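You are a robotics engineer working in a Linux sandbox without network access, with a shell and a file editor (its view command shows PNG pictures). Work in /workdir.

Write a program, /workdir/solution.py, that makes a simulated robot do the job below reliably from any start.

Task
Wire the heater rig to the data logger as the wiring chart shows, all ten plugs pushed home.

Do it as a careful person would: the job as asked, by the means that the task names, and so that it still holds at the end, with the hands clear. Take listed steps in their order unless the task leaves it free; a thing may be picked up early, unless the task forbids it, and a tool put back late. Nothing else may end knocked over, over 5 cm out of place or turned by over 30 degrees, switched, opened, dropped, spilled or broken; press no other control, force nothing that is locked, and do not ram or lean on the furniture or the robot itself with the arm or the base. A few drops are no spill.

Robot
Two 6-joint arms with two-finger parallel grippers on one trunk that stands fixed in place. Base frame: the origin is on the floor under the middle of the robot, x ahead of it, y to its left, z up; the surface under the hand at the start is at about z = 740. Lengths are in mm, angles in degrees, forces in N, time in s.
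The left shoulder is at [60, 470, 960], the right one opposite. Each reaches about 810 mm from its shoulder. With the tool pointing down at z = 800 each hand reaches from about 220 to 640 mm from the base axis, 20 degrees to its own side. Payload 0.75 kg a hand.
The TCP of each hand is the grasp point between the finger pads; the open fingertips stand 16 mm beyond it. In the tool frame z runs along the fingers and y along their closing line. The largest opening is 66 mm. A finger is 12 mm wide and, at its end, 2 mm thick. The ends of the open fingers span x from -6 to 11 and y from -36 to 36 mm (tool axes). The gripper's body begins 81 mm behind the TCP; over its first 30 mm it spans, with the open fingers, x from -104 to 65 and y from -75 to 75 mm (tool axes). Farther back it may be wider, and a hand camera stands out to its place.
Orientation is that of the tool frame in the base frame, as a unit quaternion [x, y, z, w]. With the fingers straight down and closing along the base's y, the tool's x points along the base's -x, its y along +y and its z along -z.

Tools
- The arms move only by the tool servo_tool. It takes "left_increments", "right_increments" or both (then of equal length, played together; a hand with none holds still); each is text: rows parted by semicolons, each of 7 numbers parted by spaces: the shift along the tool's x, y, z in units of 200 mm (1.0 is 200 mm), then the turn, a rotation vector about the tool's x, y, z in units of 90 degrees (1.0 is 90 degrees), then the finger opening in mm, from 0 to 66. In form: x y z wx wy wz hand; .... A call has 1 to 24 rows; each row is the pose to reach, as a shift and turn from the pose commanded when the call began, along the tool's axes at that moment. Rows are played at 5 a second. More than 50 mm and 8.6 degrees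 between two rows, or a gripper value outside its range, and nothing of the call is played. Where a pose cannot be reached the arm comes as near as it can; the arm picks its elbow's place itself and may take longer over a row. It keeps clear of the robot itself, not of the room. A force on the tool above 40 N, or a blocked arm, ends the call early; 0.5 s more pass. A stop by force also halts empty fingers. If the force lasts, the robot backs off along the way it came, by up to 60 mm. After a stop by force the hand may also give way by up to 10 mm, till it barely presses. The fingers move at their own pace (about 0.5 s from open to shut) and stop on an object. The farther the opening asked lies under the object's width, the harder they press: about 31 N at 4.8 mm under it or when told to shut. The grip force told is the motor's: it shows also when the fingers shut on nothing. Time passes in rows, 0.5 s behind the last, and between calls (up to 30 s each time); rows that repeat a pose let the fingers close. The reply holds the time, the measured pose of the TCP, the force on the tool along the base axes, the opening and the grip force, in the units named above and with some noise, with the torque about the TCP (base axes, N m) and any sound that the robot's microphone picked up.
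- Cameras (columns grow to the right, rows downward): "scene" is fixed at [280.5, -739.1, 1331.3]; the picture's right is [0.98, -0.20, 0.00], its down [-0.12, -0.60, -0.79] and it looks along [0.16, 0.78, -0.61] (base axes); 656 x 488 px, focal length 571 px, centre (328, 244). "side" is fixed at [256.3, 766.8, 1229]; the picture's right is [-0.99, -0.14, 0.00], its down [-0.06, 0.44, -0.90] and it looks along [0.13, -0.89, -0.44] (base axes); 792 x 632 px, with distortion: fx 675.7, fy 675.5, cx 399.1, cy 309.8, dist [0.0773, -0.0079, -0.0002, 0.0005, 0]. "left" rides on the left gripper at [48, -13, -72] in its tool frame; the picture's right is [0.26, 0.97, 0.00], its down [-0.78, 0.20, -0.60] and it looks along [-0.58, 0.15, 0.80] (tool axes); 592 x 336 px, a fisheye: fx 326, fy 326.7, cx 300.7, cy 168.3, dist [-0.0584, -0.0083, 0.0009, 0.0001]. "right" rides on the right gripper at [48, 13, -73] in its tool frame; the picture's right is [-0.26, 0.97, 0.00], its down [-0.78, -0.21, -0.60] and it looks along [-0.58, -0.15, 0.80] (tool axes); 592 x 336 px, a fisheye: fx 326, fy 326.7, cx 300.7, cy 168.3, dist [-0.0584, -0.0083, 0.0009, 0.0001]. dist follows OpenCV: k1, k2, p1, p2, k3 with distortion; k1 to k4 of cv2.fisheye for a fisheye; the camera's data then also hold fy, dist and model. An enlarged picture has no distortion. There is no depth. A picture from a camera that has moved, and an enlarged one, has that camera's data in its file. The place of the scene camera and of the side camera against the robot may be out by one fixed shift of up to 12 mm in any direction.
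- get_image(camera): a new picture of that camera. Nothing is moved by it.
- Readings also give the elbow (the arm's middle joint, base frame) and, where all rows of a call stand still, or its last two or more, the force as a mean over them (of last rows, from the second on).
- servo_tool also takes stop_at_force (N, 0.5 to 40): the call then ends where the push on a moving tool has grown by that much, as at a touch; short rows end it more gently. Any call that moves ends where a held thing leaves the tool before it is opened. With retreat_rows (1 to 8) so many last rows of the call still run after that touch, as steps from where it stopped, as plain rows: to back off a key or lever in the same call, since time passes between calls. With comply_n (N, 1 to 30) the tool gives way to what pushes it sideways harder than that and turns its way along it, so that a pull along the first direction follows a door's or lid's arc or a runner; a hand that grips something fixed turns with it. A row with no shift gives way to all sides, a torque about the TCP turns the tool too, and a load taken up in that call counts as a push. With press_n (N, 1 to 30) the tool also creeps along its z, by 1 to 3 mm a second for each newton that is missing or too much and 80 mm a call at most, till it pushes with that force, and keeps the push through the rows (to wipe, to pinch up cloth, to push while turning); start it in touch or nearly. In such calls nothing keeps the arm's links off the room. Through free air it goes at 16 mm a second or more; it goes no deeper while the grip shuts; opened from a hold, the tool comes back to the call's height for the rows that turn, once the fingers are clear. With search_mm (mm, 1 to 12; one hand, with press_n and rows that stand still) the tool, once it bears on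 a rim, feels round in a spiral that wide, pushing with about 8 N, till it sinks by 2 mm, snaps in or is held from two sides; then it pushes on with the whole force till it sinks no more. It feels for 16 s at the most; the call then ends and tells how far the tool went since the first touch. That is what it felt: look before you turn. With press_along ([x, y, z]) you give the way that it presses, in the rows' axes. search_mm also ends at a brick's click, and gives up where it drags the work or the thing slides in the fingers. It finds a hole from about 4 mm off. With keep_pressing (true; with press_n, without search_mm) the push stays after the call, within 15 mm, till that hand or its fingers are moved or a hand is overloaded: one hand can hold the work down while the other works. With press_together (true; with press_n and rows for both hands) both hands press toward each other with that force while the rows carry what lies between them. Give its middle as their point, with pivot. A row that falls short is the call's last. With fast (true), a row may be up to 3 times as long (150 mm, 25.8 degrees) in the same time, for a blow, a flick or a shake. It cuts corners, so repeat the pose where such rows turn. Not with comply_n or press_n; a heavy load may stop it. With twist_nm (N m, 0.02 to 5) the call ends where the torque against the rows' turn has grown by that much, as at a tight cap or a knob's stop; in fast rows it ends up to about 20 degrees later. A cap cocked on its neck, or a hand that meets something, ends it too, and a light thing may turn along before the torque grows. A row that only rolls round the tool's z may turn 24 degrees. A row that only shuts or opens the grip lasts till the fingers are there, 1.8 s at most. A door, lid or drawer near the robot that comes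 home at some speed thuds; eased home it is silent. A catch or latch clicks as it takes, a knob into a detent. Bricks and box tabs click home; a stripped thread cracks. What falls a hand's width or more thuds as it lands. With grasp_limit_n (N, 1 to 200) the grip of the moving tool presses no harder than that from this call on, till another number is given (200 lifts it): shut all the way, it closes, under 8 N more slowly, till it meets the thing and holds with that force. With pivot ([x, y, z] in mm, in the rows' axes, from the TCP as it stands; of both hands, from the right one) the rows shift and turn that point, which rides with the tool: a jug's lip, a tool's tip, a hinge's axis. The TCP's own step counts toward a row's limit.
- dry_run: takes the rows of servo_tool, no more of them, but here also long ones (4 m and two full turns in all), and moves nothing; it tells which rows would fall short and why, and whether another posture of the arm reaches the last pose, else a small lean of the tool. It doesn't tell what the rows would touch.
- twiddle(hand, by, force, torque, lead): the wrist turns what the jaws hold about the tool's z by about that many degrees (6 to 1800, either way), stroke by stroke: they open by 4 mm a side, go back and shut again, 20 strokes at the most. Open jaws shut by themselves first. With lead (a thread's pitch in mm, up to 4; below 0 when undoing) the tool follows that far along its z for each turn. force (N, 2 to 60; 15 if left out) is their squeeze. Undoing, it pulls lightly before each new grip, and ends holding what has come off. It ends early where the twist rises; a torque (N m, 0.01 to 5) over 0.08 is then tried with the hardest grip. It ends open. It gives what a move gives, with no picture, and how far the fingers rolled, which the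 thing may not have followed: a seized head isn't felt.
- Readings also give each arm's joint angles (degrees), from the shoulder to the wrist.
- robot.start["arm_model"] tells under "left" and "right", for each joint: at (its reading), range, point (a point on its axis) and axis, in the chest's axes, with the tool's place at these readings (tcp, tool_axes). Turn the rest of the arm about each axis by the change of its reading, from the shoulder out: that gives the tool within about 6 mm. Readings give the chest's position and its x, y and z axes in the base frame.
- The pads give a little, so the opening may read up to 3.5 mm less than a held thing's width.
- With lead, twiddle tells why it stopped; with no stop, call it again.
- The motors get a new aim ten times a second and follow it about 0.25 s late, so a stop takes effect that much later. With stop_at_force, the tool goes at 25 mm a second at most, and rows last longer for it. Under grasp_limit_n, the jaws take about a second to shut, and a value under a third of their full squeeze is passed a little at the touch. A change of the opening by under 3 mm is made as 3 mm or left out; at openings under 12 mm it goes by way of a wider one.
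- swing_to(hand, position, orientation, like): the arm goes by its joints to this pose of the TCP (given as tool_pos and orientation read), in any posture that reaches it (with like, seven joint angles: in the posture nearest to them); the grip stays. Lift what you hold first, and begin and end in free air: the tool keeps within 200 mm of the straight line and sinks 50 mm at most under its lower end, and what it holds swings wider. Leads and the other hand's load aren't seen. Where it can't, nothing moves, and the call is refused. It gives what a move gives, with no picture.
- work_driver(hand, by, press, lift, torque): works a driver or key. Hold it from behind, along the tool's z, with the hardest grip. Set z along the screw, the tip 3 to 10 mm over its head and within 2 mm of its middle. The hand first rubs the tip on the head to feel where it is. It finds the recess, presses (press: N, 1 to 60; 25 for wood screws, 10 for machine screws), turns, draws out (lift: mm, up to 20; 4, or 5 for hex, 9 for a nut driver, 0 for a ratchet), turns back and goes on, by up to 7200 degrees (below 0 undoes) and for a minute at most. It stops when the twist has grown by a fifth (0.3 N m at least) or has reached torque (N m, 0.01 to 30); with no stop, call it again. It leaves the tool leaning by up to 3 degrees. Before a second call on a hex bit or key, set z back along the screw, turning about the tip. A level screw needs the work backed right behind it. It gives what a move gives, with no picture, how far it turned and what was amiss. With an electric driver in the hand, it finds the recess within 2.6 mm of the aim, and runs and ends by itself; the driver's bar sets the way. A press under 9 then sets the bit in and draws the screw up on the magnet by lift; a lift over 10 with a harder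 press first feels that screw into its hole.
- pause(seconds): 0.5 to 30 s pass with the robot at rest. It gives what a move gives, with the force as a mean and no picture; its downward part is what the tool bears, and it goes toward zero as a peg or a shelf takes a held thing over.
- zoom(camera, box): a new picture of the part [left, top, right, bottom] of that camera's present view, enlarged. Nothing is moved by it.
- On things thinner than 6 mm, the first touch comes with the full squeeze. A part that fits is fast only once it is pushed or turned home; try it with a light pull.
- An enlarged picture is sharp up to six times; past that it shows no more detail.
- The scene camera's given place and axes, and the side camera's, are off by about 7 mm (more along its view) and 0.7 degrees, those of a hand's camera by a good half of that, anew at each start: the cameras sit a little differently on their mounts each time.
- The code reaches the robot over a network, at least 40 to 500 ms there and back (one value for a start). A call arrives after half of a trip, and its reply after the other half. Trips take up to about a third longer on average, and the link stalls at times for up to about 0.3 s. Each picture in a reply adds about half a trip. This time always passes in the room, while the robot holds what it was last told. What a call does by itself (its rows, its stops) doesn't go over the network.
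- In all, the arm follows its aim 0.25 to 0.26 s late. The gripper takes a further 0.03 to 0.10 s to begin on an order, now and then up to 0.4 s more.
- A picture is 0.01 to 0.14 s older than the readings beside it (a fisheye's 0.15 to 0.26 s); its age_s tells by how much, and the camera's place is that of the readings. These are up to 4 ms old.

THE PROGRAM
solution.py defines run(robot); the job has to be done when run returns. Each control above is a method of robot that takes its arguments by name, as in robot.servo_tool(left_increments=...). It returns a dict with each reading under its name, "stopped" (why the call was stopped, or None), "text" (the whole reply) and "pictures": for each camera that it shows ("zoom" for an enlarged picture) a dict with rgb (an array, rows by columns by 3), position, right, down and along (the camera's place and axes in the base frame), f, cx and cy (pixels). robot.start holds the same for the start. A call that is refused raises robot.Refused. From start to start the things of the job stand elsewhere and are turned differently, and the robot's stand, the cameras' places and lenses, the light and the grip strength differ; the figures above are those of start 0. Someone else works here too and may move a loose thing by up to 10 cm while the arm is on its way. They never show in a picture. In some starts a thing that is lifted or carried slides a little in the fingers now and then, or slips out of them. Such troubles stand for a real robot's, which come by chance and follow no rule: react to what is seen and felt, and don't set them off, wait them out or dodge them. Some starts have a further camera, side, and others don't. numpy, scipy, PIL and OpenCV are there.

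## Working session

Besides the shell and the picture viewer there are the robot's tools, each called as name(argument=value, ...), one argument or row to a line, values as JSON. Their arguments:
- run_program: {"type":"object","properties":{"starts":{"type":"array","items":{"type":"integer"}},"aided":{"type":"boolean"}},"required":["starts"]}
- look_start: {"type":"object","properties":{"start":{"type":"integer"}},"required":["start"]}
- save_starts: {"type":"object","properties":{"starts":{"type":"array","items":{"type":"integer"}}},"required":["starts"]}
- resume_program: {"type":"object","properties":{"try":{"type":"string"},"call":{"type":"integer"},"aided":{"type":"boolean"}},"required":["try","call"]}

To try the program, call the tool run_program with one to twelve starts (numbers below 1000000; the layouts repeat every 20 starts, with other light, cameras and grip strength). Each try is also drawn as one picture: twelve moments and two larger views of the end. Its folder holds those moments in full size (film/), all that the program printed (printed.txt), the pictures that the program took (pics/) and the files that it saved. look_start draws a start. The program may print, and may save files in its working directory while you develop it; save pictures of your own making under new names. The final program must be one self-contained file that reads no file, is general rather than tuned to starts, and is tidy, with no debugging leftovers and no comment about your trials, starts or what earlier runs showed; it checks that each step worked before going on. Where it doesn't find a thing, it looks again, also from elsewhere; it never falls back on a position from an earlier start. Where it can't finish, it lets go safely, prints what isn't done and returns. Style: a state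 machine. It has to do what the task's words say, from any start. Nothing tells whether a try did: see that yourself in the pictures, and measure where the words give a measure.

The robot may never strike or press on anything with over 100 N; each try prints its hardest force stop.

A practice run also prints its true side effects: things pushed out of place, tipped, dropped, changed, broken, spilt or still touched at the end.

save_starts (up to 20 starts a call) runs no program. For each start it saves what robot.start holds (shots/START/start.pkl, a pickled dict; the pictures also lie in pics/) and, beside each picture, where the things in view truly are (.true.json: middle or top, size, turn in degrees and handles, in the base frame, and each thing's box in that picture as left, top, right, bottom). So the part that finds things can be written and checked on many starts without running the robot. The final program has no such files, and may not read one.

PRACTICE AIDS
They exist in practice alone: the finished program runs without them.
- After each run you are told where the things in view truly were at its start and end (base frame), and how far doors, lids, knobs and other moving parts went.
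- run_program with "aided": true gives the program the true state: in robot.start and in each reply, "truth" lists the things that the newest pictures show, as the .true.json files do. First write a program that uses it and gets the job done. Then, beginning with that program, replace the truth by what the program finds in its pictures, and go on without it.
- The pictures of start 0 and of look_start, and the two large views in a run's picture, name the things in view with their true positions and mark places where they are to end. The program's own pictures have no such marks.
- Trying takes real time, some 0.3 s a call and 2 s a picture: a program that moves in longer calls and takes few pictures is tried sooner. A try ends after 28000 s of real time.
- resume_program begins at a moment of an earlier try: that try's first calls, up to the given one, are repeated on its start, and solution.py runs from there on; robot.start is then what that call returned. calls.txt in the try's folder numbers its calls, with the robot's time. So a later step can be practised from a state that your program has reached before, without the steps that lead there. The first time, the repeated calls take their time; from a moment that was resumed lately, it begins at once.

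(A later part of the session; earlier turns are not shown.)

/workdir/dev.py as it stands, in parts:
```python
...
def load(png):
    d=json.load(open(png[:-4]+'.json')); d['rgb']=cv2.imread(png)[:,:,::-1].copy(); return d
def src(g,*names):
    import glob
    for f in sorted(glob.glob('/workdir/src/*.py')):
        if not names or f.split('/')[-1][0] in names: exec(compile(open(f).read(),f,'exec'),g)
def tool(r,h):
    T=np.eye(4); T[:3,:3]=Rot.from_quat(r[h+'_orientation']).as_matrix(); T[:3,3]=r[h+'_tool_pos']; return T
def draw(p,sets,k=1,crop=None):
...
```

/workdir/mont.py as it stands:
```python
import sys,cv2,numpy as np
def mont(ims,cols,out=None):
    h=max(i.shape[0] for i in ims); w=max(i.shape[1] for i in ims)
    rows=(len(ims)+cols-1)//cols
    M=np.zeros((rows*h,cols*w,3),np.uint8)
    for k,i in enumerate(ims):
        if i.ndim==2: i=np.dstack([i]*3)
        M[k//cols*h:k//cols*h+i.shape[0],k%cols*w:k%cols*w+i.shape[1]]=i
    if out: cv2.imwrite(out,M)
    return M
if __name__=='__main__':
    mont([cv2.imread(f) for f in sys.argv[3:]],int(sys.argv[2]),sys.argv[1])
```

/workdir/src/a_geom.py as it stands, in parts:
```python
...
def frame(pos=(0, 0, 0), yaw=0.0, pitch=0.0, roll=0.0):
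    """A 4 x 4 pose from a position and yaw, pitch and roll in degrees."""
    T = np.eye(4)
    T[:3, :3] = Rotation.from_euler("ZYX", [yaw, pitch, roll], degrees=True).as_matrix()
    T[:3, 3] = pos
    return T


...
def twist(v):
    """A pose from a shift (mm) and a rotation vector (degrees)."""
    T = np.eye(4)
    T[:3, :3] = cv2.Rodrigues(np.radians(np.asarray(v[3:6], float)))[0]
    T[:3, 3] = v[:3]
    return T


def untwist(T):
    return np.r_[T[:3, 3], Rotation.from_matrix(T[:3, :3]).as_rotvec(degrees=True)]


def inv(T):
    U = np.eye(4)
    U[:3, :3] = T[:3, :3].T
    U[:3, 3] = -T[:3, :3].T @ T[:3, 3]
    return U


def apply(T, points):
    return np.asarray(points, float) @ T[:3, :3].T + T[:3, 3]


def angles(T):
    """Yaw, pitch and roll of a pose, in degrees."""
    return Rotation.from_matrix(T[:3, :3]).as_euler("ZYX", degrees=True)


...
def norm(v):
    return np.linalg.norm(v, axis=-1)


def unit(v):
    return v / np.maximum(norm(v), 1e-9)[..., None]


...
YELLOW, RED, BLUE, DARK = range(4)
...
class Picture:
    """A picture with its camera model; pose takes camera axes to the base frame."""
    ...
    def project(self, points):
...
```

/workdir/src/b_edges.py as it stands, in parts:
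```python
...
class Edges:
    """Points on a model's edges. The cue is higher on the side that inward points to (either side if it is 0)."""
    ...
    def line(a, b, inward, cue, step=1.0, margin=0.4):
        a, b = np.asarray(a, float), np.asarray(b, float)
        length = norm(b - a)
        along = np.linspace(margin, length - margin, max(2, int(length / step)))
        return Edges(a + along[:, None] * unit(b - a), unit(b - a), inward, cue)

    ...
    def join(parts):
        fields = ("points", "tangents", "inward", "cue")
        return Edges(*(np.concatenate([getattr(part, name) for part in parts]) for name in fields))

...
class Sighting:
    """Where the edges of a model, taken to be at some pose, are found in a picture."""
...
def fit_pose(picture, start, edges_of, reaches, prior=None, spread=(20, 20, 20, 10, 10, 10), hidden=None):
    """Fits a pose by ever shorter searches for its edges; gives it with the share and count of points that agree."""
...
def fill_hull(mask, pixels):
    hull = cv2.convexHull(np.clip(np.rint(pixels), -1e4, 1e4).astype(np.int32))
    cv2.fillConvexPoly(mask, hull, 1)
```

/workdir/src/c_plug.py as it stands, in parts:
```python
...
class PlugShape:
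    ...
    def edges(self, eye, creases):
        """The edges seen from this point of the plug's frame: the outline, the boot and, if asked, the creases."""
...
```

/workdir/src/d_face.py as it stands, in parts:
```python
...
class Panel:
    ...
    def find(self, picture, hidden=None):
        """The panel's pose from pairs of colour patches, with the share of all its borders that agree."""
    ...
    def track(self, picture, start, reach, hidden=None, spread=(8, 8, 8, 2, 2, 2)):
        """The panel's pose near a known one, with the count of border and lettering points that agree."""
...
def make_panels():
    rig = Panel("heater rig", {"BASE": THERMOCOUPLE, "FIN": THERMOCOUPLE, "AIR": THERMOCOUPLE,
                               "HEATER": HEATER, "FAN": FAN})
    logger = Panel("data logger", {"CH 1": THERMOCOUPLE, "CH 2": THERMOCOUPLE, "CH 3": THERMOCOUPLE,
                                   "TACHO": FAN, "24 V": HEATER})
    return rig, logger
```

View /workdir/v/a.png

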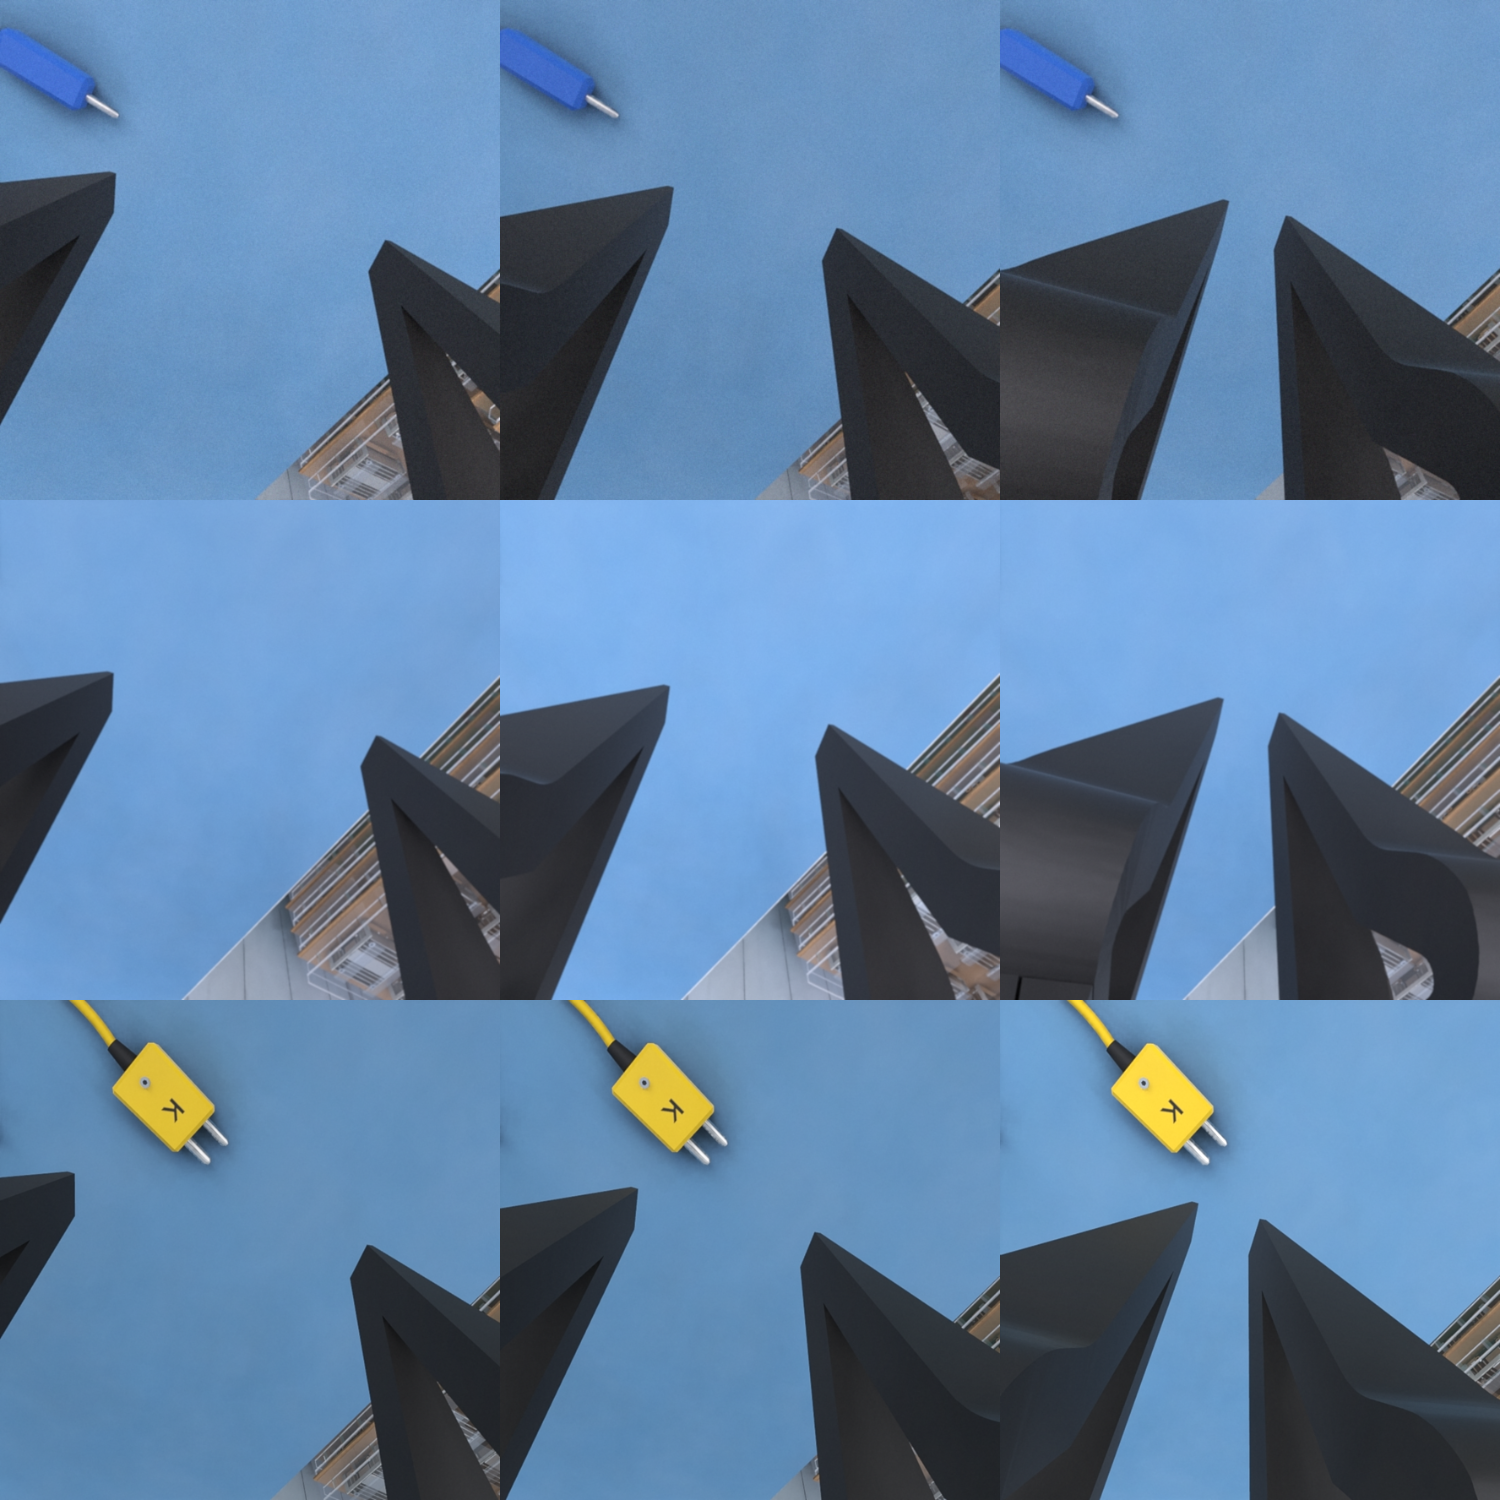

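```bash
cd /workdir && cat > t.py <<'E'
from dev import *
src(globals())
def fedges(m,gap):
    xa,xb,zt,sf,ox,oy,th,dg=m
    parts=[]
    for s in (1,-1):
        y=s*(gap+dg)/2
        A=np.array([xa,y,zt]);B=np.array([xb,y,zt]);O=A+[0,s*th,0]
        parts.append(Edges.line(B,B+30*np.array([sf,0,-1]),[1,s,0],DARK,1.0,1.0))
        parts.append(Edges.line(O,O+22*np.array([ox,s*oy,-1]),[-1,0,0],DARK,1.0,1.0))
        if gap>30 :
            parts.append(Edges.line(A,B,[0,s,-.3],DARK,0.5,1.0))
        parts.append(Edges.line(A,O,[-1,0,0],DARK,0.3,0.4))
    return Edges.join(parts)
D=[]
for s in range(10):
    st,log=pickle.load(open(f'runs/006_start{s}/log.pkl','rb'))
    for h in('left','right'):
        D.append([(Picture(p),tool(r,h),r[h+'_finger_gap']) for n,hh,p,r in log if n=='fingers' and hh==h])
m=np.array([7.5,-2,16,-.16,.2,.45,2,0])
p,T,g=D[0][0]
ims=[]
offs=[]
for d in D:
    p,T,g=d[0]
    pose,share,c=fit_pose(p,T,lambda _:fedges(m,g),(8,6,4,3,2,1,.6),spread=(5,5,5,.5,.5,.5))
    offs.append(untwist(inv(T)@pose)); print(g,offs[-1],share)
    if len(ims)<6: ims.append(draw(p,[(apply(pose,fedges(m,g).points),(0,0,255)),(apply(T,fedges(m,g).points),(0,255,0))]))
mont(ims,3,'v/a.png')
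pickle.dump(offs,open('v/offs.pkl','wb'))
E
python3 t.py
```

```text
66.0 [ 0.1  -1.47 -0.96 -1.15  0.24 -0.38] 0.6265822784810127
66.0 [ 1.15 -1.73 -1.32  0.89  0.15  0.41] 0.6582278481012658
66.1 [-1.63 -1.87  1.87 -0.86  0.29 -0.84] 0.7658227848101266
66.1 [ 0.83 -2.47 -2.44  0.95  0.18  0.85] 0.5759493670886076
66.0 [ 0.82 -7.93 -7.43 -0.24  0.24  0.08] 0.6824324324324325
66.0 [1.48 2.79 2.45 0.81 0.13 0.25] 0.6582278481012658
66.0 [ 0.23 -5.68  4.28 -0.51  0.31 -0.37] 0.7151898734177216
66.0 [ 3.35  1.8  -1.39  0.68  0.09  0.42] 0.6089743589743589
65.9 [-3.27  0.34  9.29 -1.4   0.29 -0.34] 0.7151898734177216
65.9 [ 2.9  -1.37 -1.98  0.83  0.06  0.59] 0.6518987341772152
65.9 [ 0.48 -3.21  0.64 -0.91  0.26 -0.19] 0.6772151898734177
65.9 [-2.64 -4.93  5.1   0.56  0.23 -0.08] 0.6329113924050633
66.0 [ 2.82  2.81 -1.94 -0.83  0.12 -0.49] 0.620253164556962
66.0 [ 1.81  1.24 -1.12  1.    0.17  0.31] 0.6265822784810127
66.0 [-2.67 -1.86 -3.73 -1.22  0.25 -0.32] 0.6962025316455697
66.0 [-1.12  1.7   2.11  1.08  0.25  0.51] 0.6455696202531646
66.1 [ 3.94 -5.81 -1.15 -0.42  0.22 -0.06] 0.6298701298701299
66.1 [ 2.72 -2.26 -6.4   1.12  0.17 -0.05] 0.5576923076923077
65.9 [ 6.59 -3.36 -4.18 -0.5  -0.02  0.11] 0.7419354838709677
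65.9 [-1.18  0.33 -1.79  1.08  0.26  0.36] 0.6265822784810127
```

View /workdir/v/a.png

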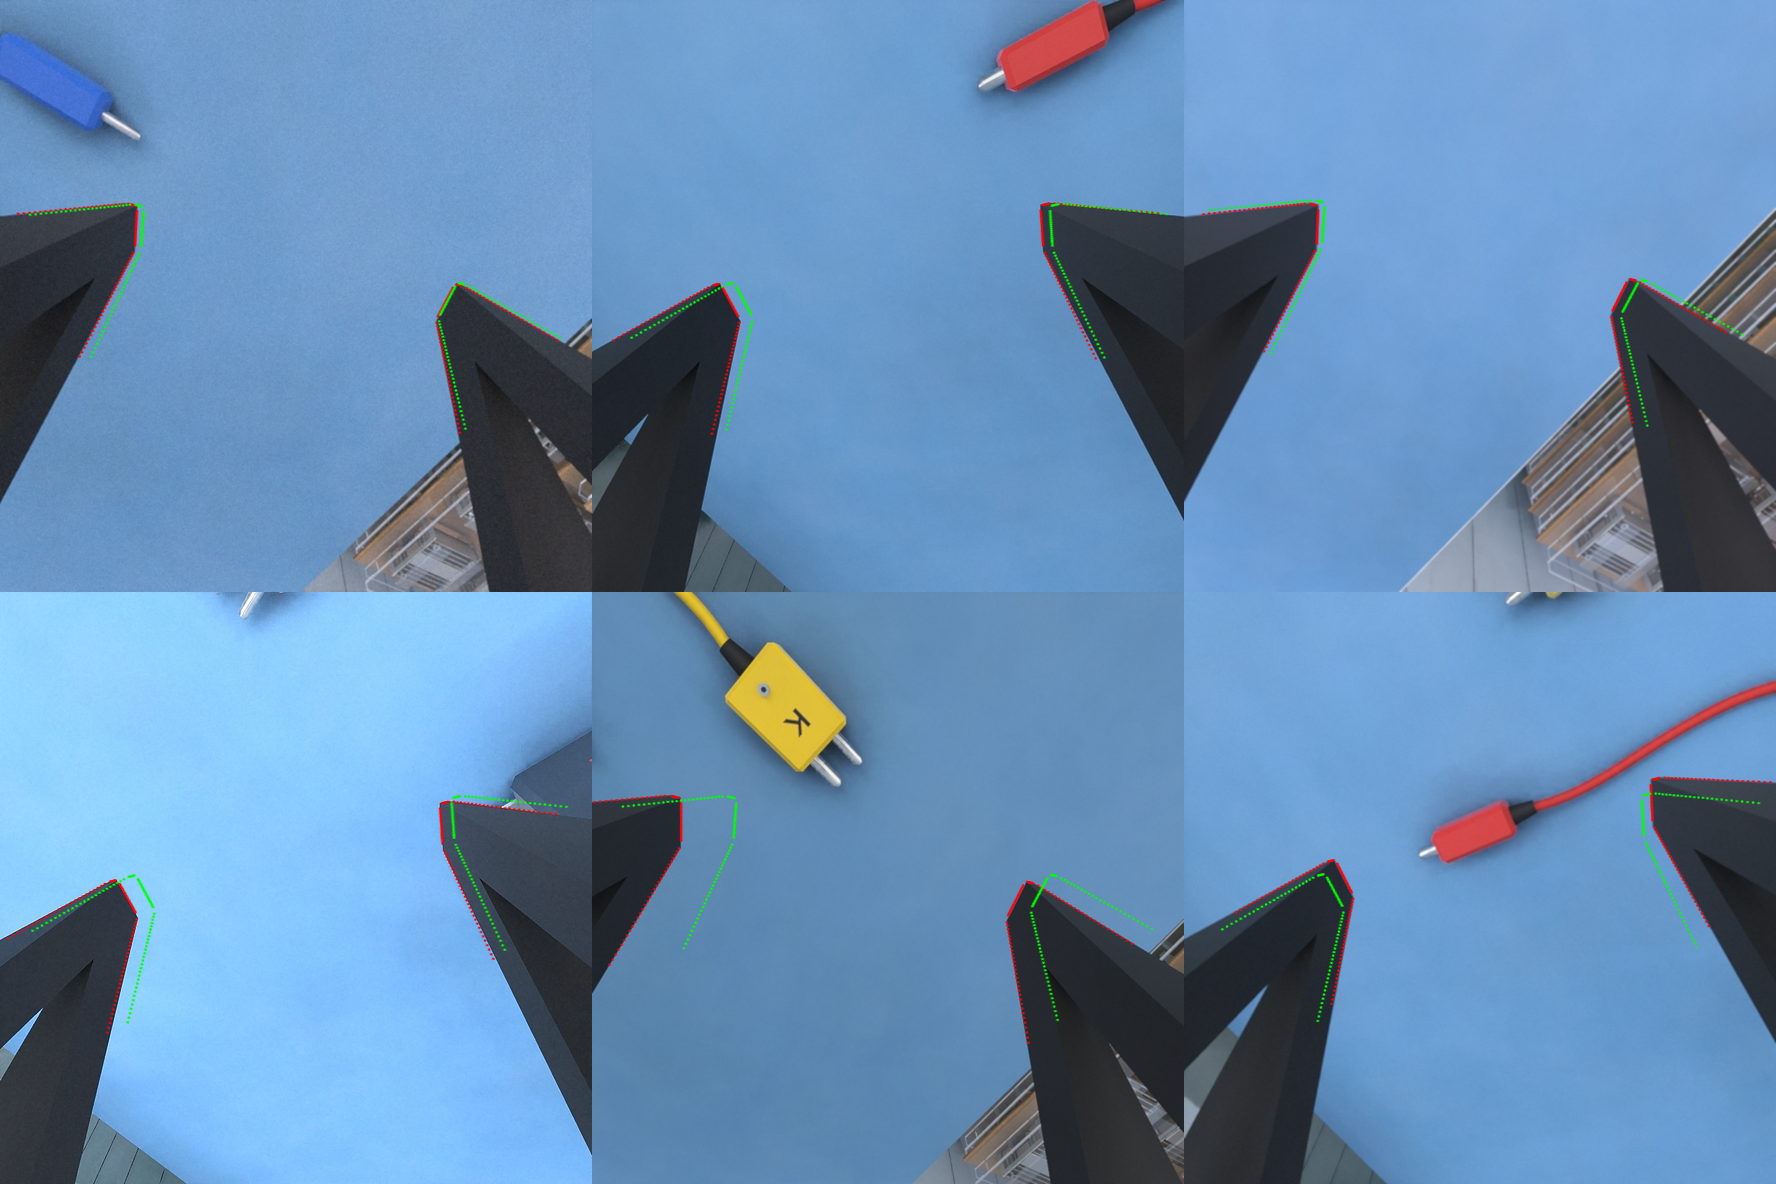

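```bash
cd /workdir && cat > t.py <<'E'
from dev import *
src(globals())
def fedges(m,gap):
    xa,xb,zt,sf,ox,oy,th,dg,fy=m
    parts=[]
    def line(a,b,inw,n):
        t=np.linspace(.08,.92,n)[:,None]; return Edges(a+t*(b-a),unit(b-a),inw,DARK)
    for s in (1,-1):
        y=s*(gap+dg)/2
        A=np.array([xa,y,zt]);B=np.array([xb,y,zt]);O=A+[0,s*th,0]
        parts.append(line(B,B+40*np.array([sf,s*fy,-1]),[1,s,0],30))
        parts.append(line(O,O+24*np.array([ox,s*oy,-1]),[-1,0,0],24))
        if gap>30 :
            parts.append(line(A,B,[0,s,-.3],14))
        parts.append(line(A,O,[-1,0,0],3))
    return Edges.join(parts)
D=[]
for s in range(10):
    st,log=pickle.load(open(f'runs/006_start{s}/log.pkl','rb'))
    for h in('left','right'):
        D.append([(Picture(p),tool(r,h),r[h+'_finger_gap']) for n,hh,p,r in log if n=='fingers' and hh==h])
m=np.array([7.5,-2,16,-.16,.2,.45,2,0,0])
offs=np.array(pickle.load(open('v/offs.pkl','rb')))
for it,reach in enumerate((1.5,1,.6,.5)):
    S=[]
    for k,d in enumerate(D):
        for p,T,g in d:
            g=round(g); e=fedges(m,g)
            s=Sighting(p,T@twist(offs[k]),e,reach)
            idx=[np.argmin(norm(e.points-q)) for q in s.edges.points]
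            S.append((k,p,T,g,idx,s))
    def res(x):
        mm=x[:9];o=x[9:].reshape(-1,6);E={}
        out=[]
        for k,p,T,g,idx,s in S:
            if g not in E:E[g]=fedges(mm,g).points
            out.append(((p.project(apply(T@twist(o[k]),E[g][idx]))-s.pixels)*s.normals).sum(1))
        return np.concatenate(out+[(o/[4,4,4,.3,.3,.3]).ravel()*1.5,[(mm[2]-16)*20,(mm[0]+mm[1]-5)*20]])
    r=least_squares(res,np.r_[m,offs.ravel()],loss='cauchy',f_scale=.7,max_nfev=8)
    m=r.x[:9];offs=r.x[9:].reshape(-1,6);print(np.round(m,3).tolist(),np.median(abs(r.fun)))
print(offs,offs[::2].mean(0),offs[1::2].mean(0),offs.std(0))
E
time python3 t.py
```

```text
[7.598, -2.204, 15.88, -0.283, 0.214, 0.408, 1.957, 0.024, 0.06] 0.4429864209861375
[7.597, -2.477, 15.982, -0.313, 0.203, 0.438, 1.812, 0.145, 0.081] 0.36998607351818763
[7.6, -2.479, 15.985, -0.33, 0.203, 0.439, 1.81, 0.145, 0.09] 0.3006954253617161
[2.798, -7.236, 16.095, -0.354, 0.192, 0.459, 1.8, -0.016, 0.098] 0.27462134223652457
[[ 5.16 -0.94 -1.56 -0.1  -0.    0.15]
 [ 5.93 -1.78 -1.52  0.72  0.07  0.38]
 [ 3.49 -1.29  1.41  0.24 -0.16 -0.27]
 [ 5.96 -2.88 -3.12 -0.08 -0.63  0.45]
 [ 5.9  -7.66 -7.96  0.16 -0.23  0.33]
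 [ 6.51  2.34  1.86 -0.08 -0.23 -0.18]
 [ 5.26 -5.2   3.74  0.39  0.04  0.09]
 [ 8.33  1.09 -1.61 -0.19 -0.11 -0.14]
 [ 1.81  1.17  8.87  0.11  0.01  0.5 ]
 [ 7.71 -1.86 -2.55 -0.14 -0.02  0.07]
 [ 5.44 -2.88  0.34 -0.35  0.12  0.02]
 [ 2.23 -5.08  5.17  0.26  0.06 -0.11]
 [ 7.78  3.03 -2.28 -0.34 -0.05 -0.3 ]
 [ 6.88  0.58 -1.62 -0.18  0.03 -0.33]
 [ 2.45 -1.25 -4.34 -0.   -0.04  0.35]
 [ 4.03  1.06  1.52 -0.17 -0.01 -0.14]
 [ 8.92 -5.91 -1.49 -0.57  0.05 -0.16]
 [ 7.69 -2.55 -6.51  0.28 -0.01 -0.3 ]
 [11.44 -2.86 -4.33  0.31 -0.07  0.54]
 [ 3.78 -0.18 -2.23  0.28 -0.03 -0.05]] [ 5.76 -2.38 -0.76 -0.02 -0.03  0.13] [ 5.91 -0.93 -1.06  0.07 -0.09 -0.03] [2.39 2.76 3.82 0.3  0.16 0.28]
real	0m10.669s
user	0m13.278s
sys	0m0.503s
```

```bash
cd /workdir && cat > src/f_fingers.py <<'E'


# ---------------------------------------------------------------- the fingers

FINGER_LENGTH = 16.0


def finger_lines(gap, side):
    """A fingertip's corners (far, near, outer) in the tool frame, and the ways its far and outer edges run back."""
    far, near = np.array([[-1.8, side * gap / 2, FINGER_LENGTH], [8.2, side * gap / 2, FINGER_LENGTH]])
    return far, near, near + [0, side * 1.8, 0], np.array([-0.354, side * 0.098, -1]), np.array([0.192, side * 0.459, -1])


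def finger_edges(gap):
    parts = []
    for side in (1, -1):
        far, near, outer, far_edge, outer_edge = finger_lines(gap, side)
        parts += [Edges.line(far, far + 38 * far_edge, [1, side, 0], DARK, 1.3, 2.0),
                  Edges.line(outer, outer + 23 * outer_edge, [-1, 0, 0], DARK, 1.0, 2.0),
                  Edges.line(near, far, [0, side, -0.3], DARK, 0.6, 0.8)]
    return Edges.join(parts)


def finger_mask(picture, tool, gap, margin=4):
    """The pixels of an enlarged picture that the fingers hide."""
    mask = np.zeros((picture.height, picture.width), np.uint8)
    for side in (1, -1):
        far, near, outer, far_edge, outer_edge = finger_lines(gap, side)
        fill_hull(mask, picture.project(apply(tool, [far, near, outer, far + 85 * far_edge, outer + 75 * outer_edge])))
    return cv2.dilate(mask, np.ones((2 * margin + 1,) * 2, np.uint8)) > 0
E
cat x1.py | sed -n 1,60p; cat > t.py <<'E'
from dev import *
src(globals())
st,log=pickle.load(open('runs/003_start0/log.pkl','rb'))
print(len(log)); 
for c,z,r in log[:3]: print(c,z.keys(),list(z['pictures'].keys()))
print(st['arm_model']['left'])
E
python3 t.py
```

```text
import pickle
def tool(r,h):
    T=np.eye(4); T[:3,:3]=Rotation.from_quat(r[h+'_orientation']).as_matrix(); T[:3,3]=r[h+'_tool_pos']; return T
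def aim(p,yaw,tilt): return frame(p,yaw)@frame(pitch=180-tilt)
def run(robot):
    np.set_printoptions(precision=1,suppress=True)
    S={'r':robot.start}; log=[]
    cmd={h:tool(S['r'],h) for h in('left','right')}
    def go(h,T,gap,hold=1,step=30,**k):
        v=untwist(inv(cmd[h])@T)
        n=int(max(1,np.ceil(norm(v[:3])/step),np.ceil(norm(v[3:])/7)))
        rows=[np.r_[v[:3]*i/n/200,v[3:]*i/n/90,gap] for i in range(1,n+1)]; rows+=[rows[-1]]*hold
        r=S['r']=robot.servo_tool(**{h+'_increments':';'.join(' '.join('%.5f'%v for v in x) for x in rows)},**k)
        cmd[h]=T if not r['stopped'] else tool(r,h); Q=tool(r,h)
        print(h,'at',Q[:3,3],'err',Q[:3,3]-T[:3,3],r[h+'_wrist_force'],r[h+'_finger_gap'],r[h+'_finger_force'],r['stopped'])
        return r
    def settle(h,T,gap):
        go(h,T,gap)
        for i in range(2):
            C=cmd[h].copy(); C[:3,3]+=T[:3,3]-tool(S['r'],h)[:3,3]; go(h,C,gap)
    def zoom(c,P,size,name):
        p=Picture(robot.get_image(camera=c)['pictures'][c]); u=p.project(np.array(P,float)); s=p.focal[0]*size/2/norm(P-p.eye)
        z=robot.zoom(camera=c,box=[int(max(0,u[0]-s)),int(max(0,u[1]-s)),int(min(p.width,u[0]+s)),int(min(p.height,u[1]+s))]); log.append((name,c,z,S['r']))
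    go('right',aim([330,-330,1000],0,0),66)
    for P,head,W,sock in(([375,280,746],94,25,[560,178,772]),([450,315,746],92,14,[560,40,772])):
        d=frame(yaw=head)[:3,0]; P=np.array(P,float)-8*d
        go('left',aim(P+[0,0,120],head,25),W+20)
        settle('left',aim(P+[0,0,45]-10*d,head,25),W+20); zoom('left',P+8*d,90,'above')
        settle('left',aim(P+[0,0,24],head,25),W+20); zoom('left',P+8*d,90,'near')
        C=cmd['left'].copy(); C[2,3]-=24
        r=go('left',C,W+20,step=2,stop_at_force=5); print(r['text'])
        zoom('side',P+[0,0,10],100,'touch'); zoom('scene',P+[0,0,10],100,'touch'); zoom('left',P+8*d,90,'touch')
        C=cmd['left'].copy(); C[2,3]+=3; go('left',C,W+20)
        go('left',C,0,hold=3); zoom('side',P+[0,0,10],100,'shut')
        C=C.copy(); C[2,3]+=45; go('left',C,0); zoom('side',P+[0,0,55],100,'up'); zoom('left',apply(tool(S['r'],'left'),[0,0,12]),70,'up')
        go('left',aim([450,sock[1],800],0,25),0)
        settle('left',aim([sock[0]-55,sock[1],781],0,25),0); zoom('left',apply(tool(S['r'],'left'),[-10,0,12]),100,'pre'); zoom('left',apply(tool(S['r'],'left'),[-10,0,12]),60,'pre');zoom('side',np.array(sock)-[30,0,0],140,'pre')
        go('left',aim([450,sock[1],800],0,25),0)
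        go('left',aim([450,sock[1],764],0,25),0); go('left',cmd['left'],W+15,hold=2); go('left',aim([450,sock[1],860],0,25),W+15)
    pickle.dump((robot.start,log),open('log.pkl','wb'))
68
scene dict_keys(['stopped', 'text', '4.07 times; it has an f, cx and cy of its own', 'truth', 'pictures']) ['zoom']
scene dict_keys(['stopped', 'text', '3.21 times; it has an f, cx and cy of its own', 'truth', 'pictures']) ['zoom']
scene dict_keys(['stopped', 'text', '4.28 times; it has an f, cx and cy of its own', 'truth', 'pictures']) ['zoom']
{'at': [53.81, 26.04, 0.0, 68.27, 0.06, 87.01, 53.52], 'range': [[-175.0, 175.0], [-104.0, 70.0], [0.0, 0.0], [2.0, 178.0], [-175.0, 175.0], [-105.0, 126.0], [-175.0, 175.0]], 'point': [[60.0, 470.0, -48.0], [60.0, 470.0, 0.0], [60.0, 470.0, 0.0], [169.4, 320.5, 243.4], [287.1, 159.6, 228.4], [346.0, 79.1, 220.9], [344.5, 81.0, 116.2]], 'axis': [[0.0, 0.0, -1.0], [0.8071, 0.5905, 0.0], [0.0, 0.0, 0.0], [0.8071, 0.5905, 0.0], [-0.5888, 0.8048, 0.0751], [0.807, 0.5905, -0.0011], [0.0144, -0.0179, 0.9997]], 'slides': [False, False, False, False, False, False, False], 'tcp': [343.2, 82.7, 21.2], 'tool_axes': [[-0.9999, 0.004, 0.0137], [0.0043, 0.9998, 0.0178], [-0.0136, 0.0179, -0.9997]]}
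```

```bash
cd /workdir && cat > t.py <<'E'
from dev import *
src(globals())
for S in (0,9):
    st,log=pickle.load(open(f'runs/003_start{S}/log.pkl','rb'))
    rig,logger=make_panels()
    tr=[t for c,z,r in log for t in (z.get('truth') or []) if 'rig' in str(t.get('name','')) or 'logger' in str(t.get('name',''))] if False else None
    out=[]
    for c,z,r in log:
        if c not in('left','right'): continue
        d=list(z['pictures'].values())[0]; p=Picture(d)
        pan=rig if c=='left' else logger
        pose,share=pan.find(p)
        T=tool(r,c)
        if pose is not None and share>.55:
            pose,n=pan.track(p,pose,1,spread=(20,20,20,10,10,10))
            out.append((c,d.get('model'),np.array(r[c+'_joint angles']),T,pose,n))
            print(S,c,d.get('model'),T[:3,3],'|',pose[:3,3],angles(pose),round(share,2),n)
    pickle.dump(out,open(f'v/cal{S}.pkl','wb'))
E
python3 t.py
```

```text
0 left None [379.  141.6 922.8] | [530.75 114.36 772.59] [-1.29  3.03 -1.04] 0.83 403
0 left fisheye [379.  141.6 922.8] | [531.05 113.92 771.9 ] [-1.12  4.13 -0.88] 0.83 432
0 left None [425.7 139.5 902.3] | [532.02 119.02 773.14] [-1.24  3.16 -0.78] 0.76 373
0 left fisheye [425.7 139.5 902.3] | [531.93 118.68 773.  ] [-1.14  3.97 -0.65] 0.77 383
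0 left None [398.9  61.2 882.3] | [534.31 119.37 770.35] [-1.25  3.01 -0.37] 0.95 461
0 left fisheye [398.9  61.2 882.3] | [535.27 119.37 769.17] [-0.7   4.04  0.15] 0.95 482
0 left None [400.  237.4 876.3] | [533.04 118.79 775.85] [-0.52  2.37 -0.75] 0.78 382
0 left fisheye [400.  237.4 876.3] | [532.29 118.81 776.04] [ 0.06  2.94 -0.23] 0.81 399
0 left None [329.9 296.7 899. ] | [530.47 116.6  777.25] [-0.33  1.67 -0.81] 0.99 477
0 left fisheye [329.9 296.7 899. ] | [528.51 117.42 778.06] [ 0.14  2.   -0.46] 0.99 507
0 left None [418.9 142.2 853.1] | [535.38 124.7  771.95] [-0.33  3.    0.18] 0.76 377
0 left fisheye [418.9 142.2 853.1] | [535.47 124.37 771.63] [-0.18  3.97  0.23] 0.76 369
0 left None [442.9 118.7 847.5] | [538.94 132.51 772.5 ] [0.9  2.11 1.4 ] 1.0 491
0 left fisheye [442.9 118.7 847.5] | [539.31 132.21 772.31] [1.18 2.92 1.52] 0.99 477
0 left None [437.4  97.2 826.3] | [541.26 129.92 774.85] [0.54 1.21 0.9 ] 0.7 346
0 left fisheye [437.4  97.2 826.3] | [541.31 129.53 774.78] [0.76 1.03 1.07] 0.7 326
0 left None [382.6   1.6 882.3] | [536.18 117.22 768.11] [-1.91  3.41 -0.42] 0.83 415
0 left fisheye [382.6   1.6 882.3] | [535.06 115.95 769.  ] [-2.31  4.26 -0.67] 0.82 438
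0 left fisheye [399.1 152.9 893.2] | [532.93 115.52 772.8 ] [-0.99  2.5  -1.02] 0.65 330
0 left None [380.5 142.3 912.2] | [531.37 114.52 772.54] [-1.26  3.23 -1.12] 0.83 403
0 left fisheye [380.5 142.3 912.2] | [531.39 114.16 772.13] [-1.12  4.36 -0.98] 0.83 430
0 right None [ 381.3 -142.   920.2] | [ 531.27 -166.57  775.7 ] [-0.5   3.15  2.09] 1.0 482
0 right fisheye [ 381.3 -142.   920.2] | [ 530.63 -166.85  775.75] [-0.28  5.29  2.29] 0.97 490
0 right None [ 426.4 -138.4  899.5] | [ 531.77 -167.65  775.29] [-0.89  3.01  1.69] 0.73 358
0 right fisheye [ 426.4 -138.4  899.5] | [ 531.45 -167.91  775.06] [-1.06  4.69  1.52] 0.73 363
0 right None [400.5 -61.1 880.1] | [ 528.33 -167.28  771.9 ] [0.07 3.34 2.42] 0.93 446
0 right fisheye [400.5 -61.1 880.1] | [ 527.33 -166.75  772.15] [0.41 4.95 2.73] 0.92 457
0 right None [ 399.8 -237.5  876.9] | [ 536.89 -170.58  780.03] [-1.12  2.59  1.87] 0.94 457
0 right fisheye [ 399.8 -237.5  876.9] | [ 536.63 -170.91  779.86] [-1.21  4.43  1.76] 0.9 464
0 right None [ 330.1 -297.8  899.4] | [ 538.34 -171.78  783.81] [-1.39  2.68  1.8 ] 0.99 484
0 right fisheye [ 330.1 -297.8  899.4] | [ 537.9  -172.32  783.47] [-1.28  5.3   1.82] 0.94 503
0 right None [ 420.6 -143.8  850.3] | [ 531.88 -171.69  774.48] [-1.41  3.65  1.51] 0.7 352
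0 right fisheye [ 420.6 -143.8  850.3] | [ 531.72 -171.9   774.22] [-1.8   5.73  1.26] 0.7 344
0 right None [ 444.6 -120.2  844.8] | [ 529.72 -174.91  771.71] [-1.19  3.79  1.37] 0.94 468
0 right fisheye [ 444.6 -120.2  844.8] | [ 529.73 -174.87  771.71] [-0.88  5.17  1.5 ] 0.92 460
0 right None [ 438.4 -179.7  831. ] | [ 531.52 -173.52  772.89] [-1.46  4.21  1.45] 0.59 284
0 right None [439.2 -97.3 826.7] | [ 531.86 -174.33  774.27] [-1.42  3.6   1.52] 0.57 287
0 right fisheye [439.2 -97.3 826.7] | [538.34  70.23 780.53] [-1.19  1.96  1.72] 0.7 357
0 right None [383.3  -2.  879.2] | [ 527.71 -164.38  769.52] [0.43 3.63 2.26] 0.98 468
0 right fisheye [383.3  -2.  879.2] | [ 526.21 -163.3   770.24] [0.68 5.14 2.54] 0.92 457
0 right fisheye [ 399.1 -152.3  892.4] | [ 531.21 -166.51  775.78] [-0.99  4.24  1.91] 0.59 282
0 right None [ 380.8 -143.1  911.5] | [ 531.24 -166.91  775.75] [-0.43  3.15  2.22] 0.99 484
0 right fisheye [ 380.8 -143.1  911.5] | [ 530.41 -167.26  776.05] [-0.05  4.94  2.56] 0.95 482
9 left None [380.5 143.3 920.8] | [476.59 122.99 777.57] [ 0.34  3.27 -0.01] 0.83 406
9 left fisheye [380.5 143.3 920.8] | [476.56 122.68 777.16] [0.6  3.97 0.31] 0.83 431
9 left None [426.5 140.9 903.8] | [477.54 124.54 777.15] [0.72 3.08 0.18] 0.99 449
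9 left fisheye [426.5 140.9 903.8] | [477.53 124.3  776.7 ] [0.84 3.61 0.36] 0.98 475
9 left None [401.1  61.9 884.6] | [478.75 124.28 777.38] [0.8  3.   0.63] 0.78 369
9 left fisheye [401.1  61.9 884.6] | [478.84 124.08 776.98] [1.04 3.37 0.87] 0.77 380
9 left None [399.2 238.1 876.3] | [479.16 126.19 776.34] [ 0.89  3.21 -0.2 ] 0.66 322
9 left fisheye [399.2 238.1 876.3] | [478.93 125.95 776.19] [ 1.05  3.84 -0.03] 0.66 326
9 left None [331.4 296.6 897.9] | [477.87 127.52 775.34] [ 1.04  2.72 -0.2 ] 0.99 473
9 left fisheye [331.4 296.6 897.9] | [476.01 128.56 776.51] [1.57 3.11 0.28] 0.99 498
9 left None [419.  141.4 850.8] | [481.92 128.09 775.12] [1.41 2.87 0.53] 0.66 311
9 left fisheye [419.  141.4 850.8] | [482.05 127.75 774.82] [1.81 3.38 0.78] 0.68 328
9 left None [442.9 118.7 846.8] | [487.22 132.03 774.99] [2.55 1.48 0.87] 0.87 405
9 left fisheye [442.9 118.7 846.8] | [487.28 131.8  774.83] [2.77 1.9  1.01] 0.94 462
9 left None [384.2   1.1 881.4] | [482.07 122.05 777.71] [0.42 3.17 0.75] 0.99 480
9 left fisheye [384.2   1.1 881.4] | [482.05 121.63 777.7 ] [0.34 3.66 0.66] 0.96 486
9 left None [399.2 153.  891.9] | [481.25 118.82 778.62] [ 0.45  3.39 -0.1 ] 0.6 266
9 left fisheye [399.2 153.  891.9] | [481.9  118.72 777.42] [0.69 3.82 0.38] 0.7 349
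9 left None [382.6 141.9 914. ] | [477.04 122.88 777.62] [0.4  3.33 0.04] 0.83 406
9 left fisheye [382.6 141.9 914. ] | [476.98 122.52 777.15] [0.56 4.2  0.24] 0.83 424
9 right None [ 379.3 -140.8  921.3] | [ 487.72 -159.85  777.97] [2.19 2.18 1.51] 0.9 429
9 right fisheye [ 379.3 -140.8  921.3] | [ 487.4  -160.11  777.64] [2.13 3.79 1.43] 0.84 424
9 right None [ 427.5 -139.6  900.8] | [ 487.51 -163.59  779.03] [2.35 1.6  1.23] 0.98 443
9 right fisheye [ 427.5 -139.6  900.8] | [ 486.91 -163.69  779.11] [2.53 2.58 1.48] 0.94 459
9 right None [397.9 -62.6 878.7] | [ 489.18 -162.06  777.27] [2.97 1.99 1.84] 0.75 357
9 right fisheye [397.9 -62.6 878.7] | [ 487.75 -161.57  778.23] [3.73 2.76 2.67] 0.67 341
9 right None [ 399.2 -237.   876.9] | [ 485.   -163.49  781.03] [1.88 1.69 0.93] 0.69 326
9 right fisheye [ 399.2 -237.   876.9] | [ 484.51 -163.92  781.27] [1.98 2.77 0.98] 0.65 310
9 right None [ 332.2 -297.2  897.1] | [ 481.98 -161.4   783.64] [1.89 1.86 0.97] 0.97 478
9 right fisheye [ 332.2 -297.2  897.1] | [ 481.7  -161.78  783.55] [1.86 3.97 0.92] 0.91 487
9 right None [ 419.5 -142.   849.9] | [ 486.37 -165.08  778.8 ] [2.1  2.05 0.7 ] 0.71 337
9 right fisheye [ 419.5 -142.   849.9] | [ 486.   -165.23  778.78] [2.1  2.97 0.68] 0.64 335
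9 right None [ 445.1 -119.8  845. ] | [ 484.51 -168.45  777.64] [ 1.96  2.3  -0.21] 0.81 360
9 right fisheye [ 445.1 -119.8  845. ] | [ 484.58 -168.81  777.62] [ 2.05  3.19 -0.14] 0.84 431
9 right None [ 439.2 -178.9  831.7] | [ 482.81 -166.46  776.12] [1.84 2.93 0.15] 0.62 295
9 right fisheye [ 439.2 -178.9  831.7] | [ 482.45 -166.6   776.24] [1.97 3.61 0.25] 0.83 423
9 right None [382.4  -0.1 879.4] | [ 491.53 -159.73  775.99] [2.93 2.26 1.61] 0.98 460
9 right fisheye [382.4  -0.1 879.4] | [ 490.05 -158.48  776.95] [3.13 3.42 1.84] 0.89 440
9 right fisheye [350.4 -95.5 943.7] | [ 487.17 -158.81  779.12] [2.64 2.66 1.97] 0.57 313
9 right None [ 398.4 -152.6  892.6] | [ 487.58 -161.87  779.44] [2.37 1.45 1.86] 0.63 283
9 right fisheye [ 398.4 -152.6  892.6] | [ 487.38 -161.97  779.32] [2.18 2.37 1.65] 0.84 411
9 right None [ 382.1 -140.8  913.3] | [ 487.68 -159.99  777.87] [2.19 2.14 1.59] 0.88 423
9 right fisheye [ 382.1 -140.8  913.3] | [ 487.29 -160.38  777.82] [2.35 3.54 1.77] 0.82 407
```

```bash
cd /workdir
cat > t.py <<'E'
from dev import *
def truth(s):
    T={}
    for f in glob.glob(f'shots/{s}/pics/*.true.json')+glob.glob(f'shots/{s}/*.true.json'):
        d=json.load(open(f)); d=d if isinstance(d,list) else d.get('things',d)
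        for t in d: T[json.dumps({k:v for k,v in t.items() if k!='box'})]=t
    return list(T.values())
for t in truth(0):
    if 'plug' not in t['name'] and 'lead' not in t['name']: print(t)
print([t for t in truth(0) if 'plug' in t['name']][0])
E
python3 t.py
```

```text
{'name': 'thermocouple plug', 'centre': [312.0, 242.0, 746.0], 'size': [25.0, 13.0, 57.0], 'yaw': 0.0, 'tilt': 90, 'foot_top_z': [740.0, 753.0], 'box': [429, 13, 478, 53]}
```

```bash
cd /workdir && cat >> dev.py <<'E'
def truth(s):
    T={}
    for f in glob.glob(f'/workdir/shots/{s}/pics/*.true.json')+glob.glob(f'/workdir/shots/{s}/*.true.json'):
        d=json.load(open(f)); d=d if isinstance(d,list) else d.get('things',d)
        for t in d: T[json.dumps({k:v for k,v in t.items() if k!='box'})]=t
    return list(T.values())
E
cat > t.py <<'E'
from dev import *
src(globals())
ims=[]
for s in range(10):
    st,log=pickle.load(open(f'runs/006_start{s}/log.pkl','rb'))
    rig,logger=make_panels()
    out=''
    for h,pan in(('left',rig),('right',logger)):
        p=Picture([p for n,hh,p,r in log if n=='face' and hh==h][1])
        pose,sh=pan.find(p); P=frame(pose[:3,3])
        L=sorted([(round(P[0,3]-t['centre'][0]),round(t['centre'][1]-P[1,3]),t['name'][0]) for t in truth(s) if 'plug' in t['name'] and (t['centre'][1]>-50)==(h=='left')])
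        out+=f" {pose[:2,3].round()} "+' '.join(f'{n}({a},{b})' for a,b,n in L[:3])
    print(s,out)
    if s in(1,4,7):
        for h in('left','right'): ims.append([p for n,hh,p,r in log if n=='table' and hh==h][0]['rgb'][:,:,::-1])
        for h in('left','right'): ims.append([p for n,hh,p,r in log if n=='table' and hh==h][2]['rgb'][:,:,::-1])
mont([cv2.resize(i,None,fx=.8,fy=.8,interpolation=cv2.INTER_AREA) for i in ims],4,'v/a.png')
E
python3 t.py
```

```text
0  [534. 124.] h(43,23) f(84,191) t(159,156) [ 531. -171.] f(60,-13) h(106,-157) t(119,-46)
1  [490.  70.] f(10,185) h(105,-40) t(108,162) [ 481. -239.] f(37,-4) t(78,-19) t(105,-124)
2  [534. 121.] h(6,-53) f(52,157) t(104,240) [ 531. -169.] f(18,-52) h(81,-250) t(129,-48)
3  [538. 104.] f(46,205) t(103,116) h(132,3) [ 535. -182.] h(26,-194) f(28,-9) t(62,-95)
4  [544. 124.] f(35,63) h(106,51) t(116,145) [ 537. -162.] f(58,-150) h(94,-159) t(123,-66)
5  [536. 125.] h(52,12) f(72,140) t(154,145) [ 542. -166.] h(2,-189) f(31,-67) t(147,-62)
6  [537.  85.] t(19,-38) f(45,56) t(65,185) [ 518. -227.] f(24,-131) t(66,-219) h(105,-134)
7  [454. 131.] h(65,4) f(77,121) t(142,198) [ 431. -175.] f(29,-72) h(85,-183) t(131,5)
8  [472. 110.] f(33,206) h(84,-1) t(121,158) [ 484. -153.] h(42,-230) f(94,-25) t(123,-78)
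9  [480. 131.] f(-5,195) h(27,-13) t(138,152) [ 484. -162.] f(30,-11) h(53,-215) t(142,-54)
```

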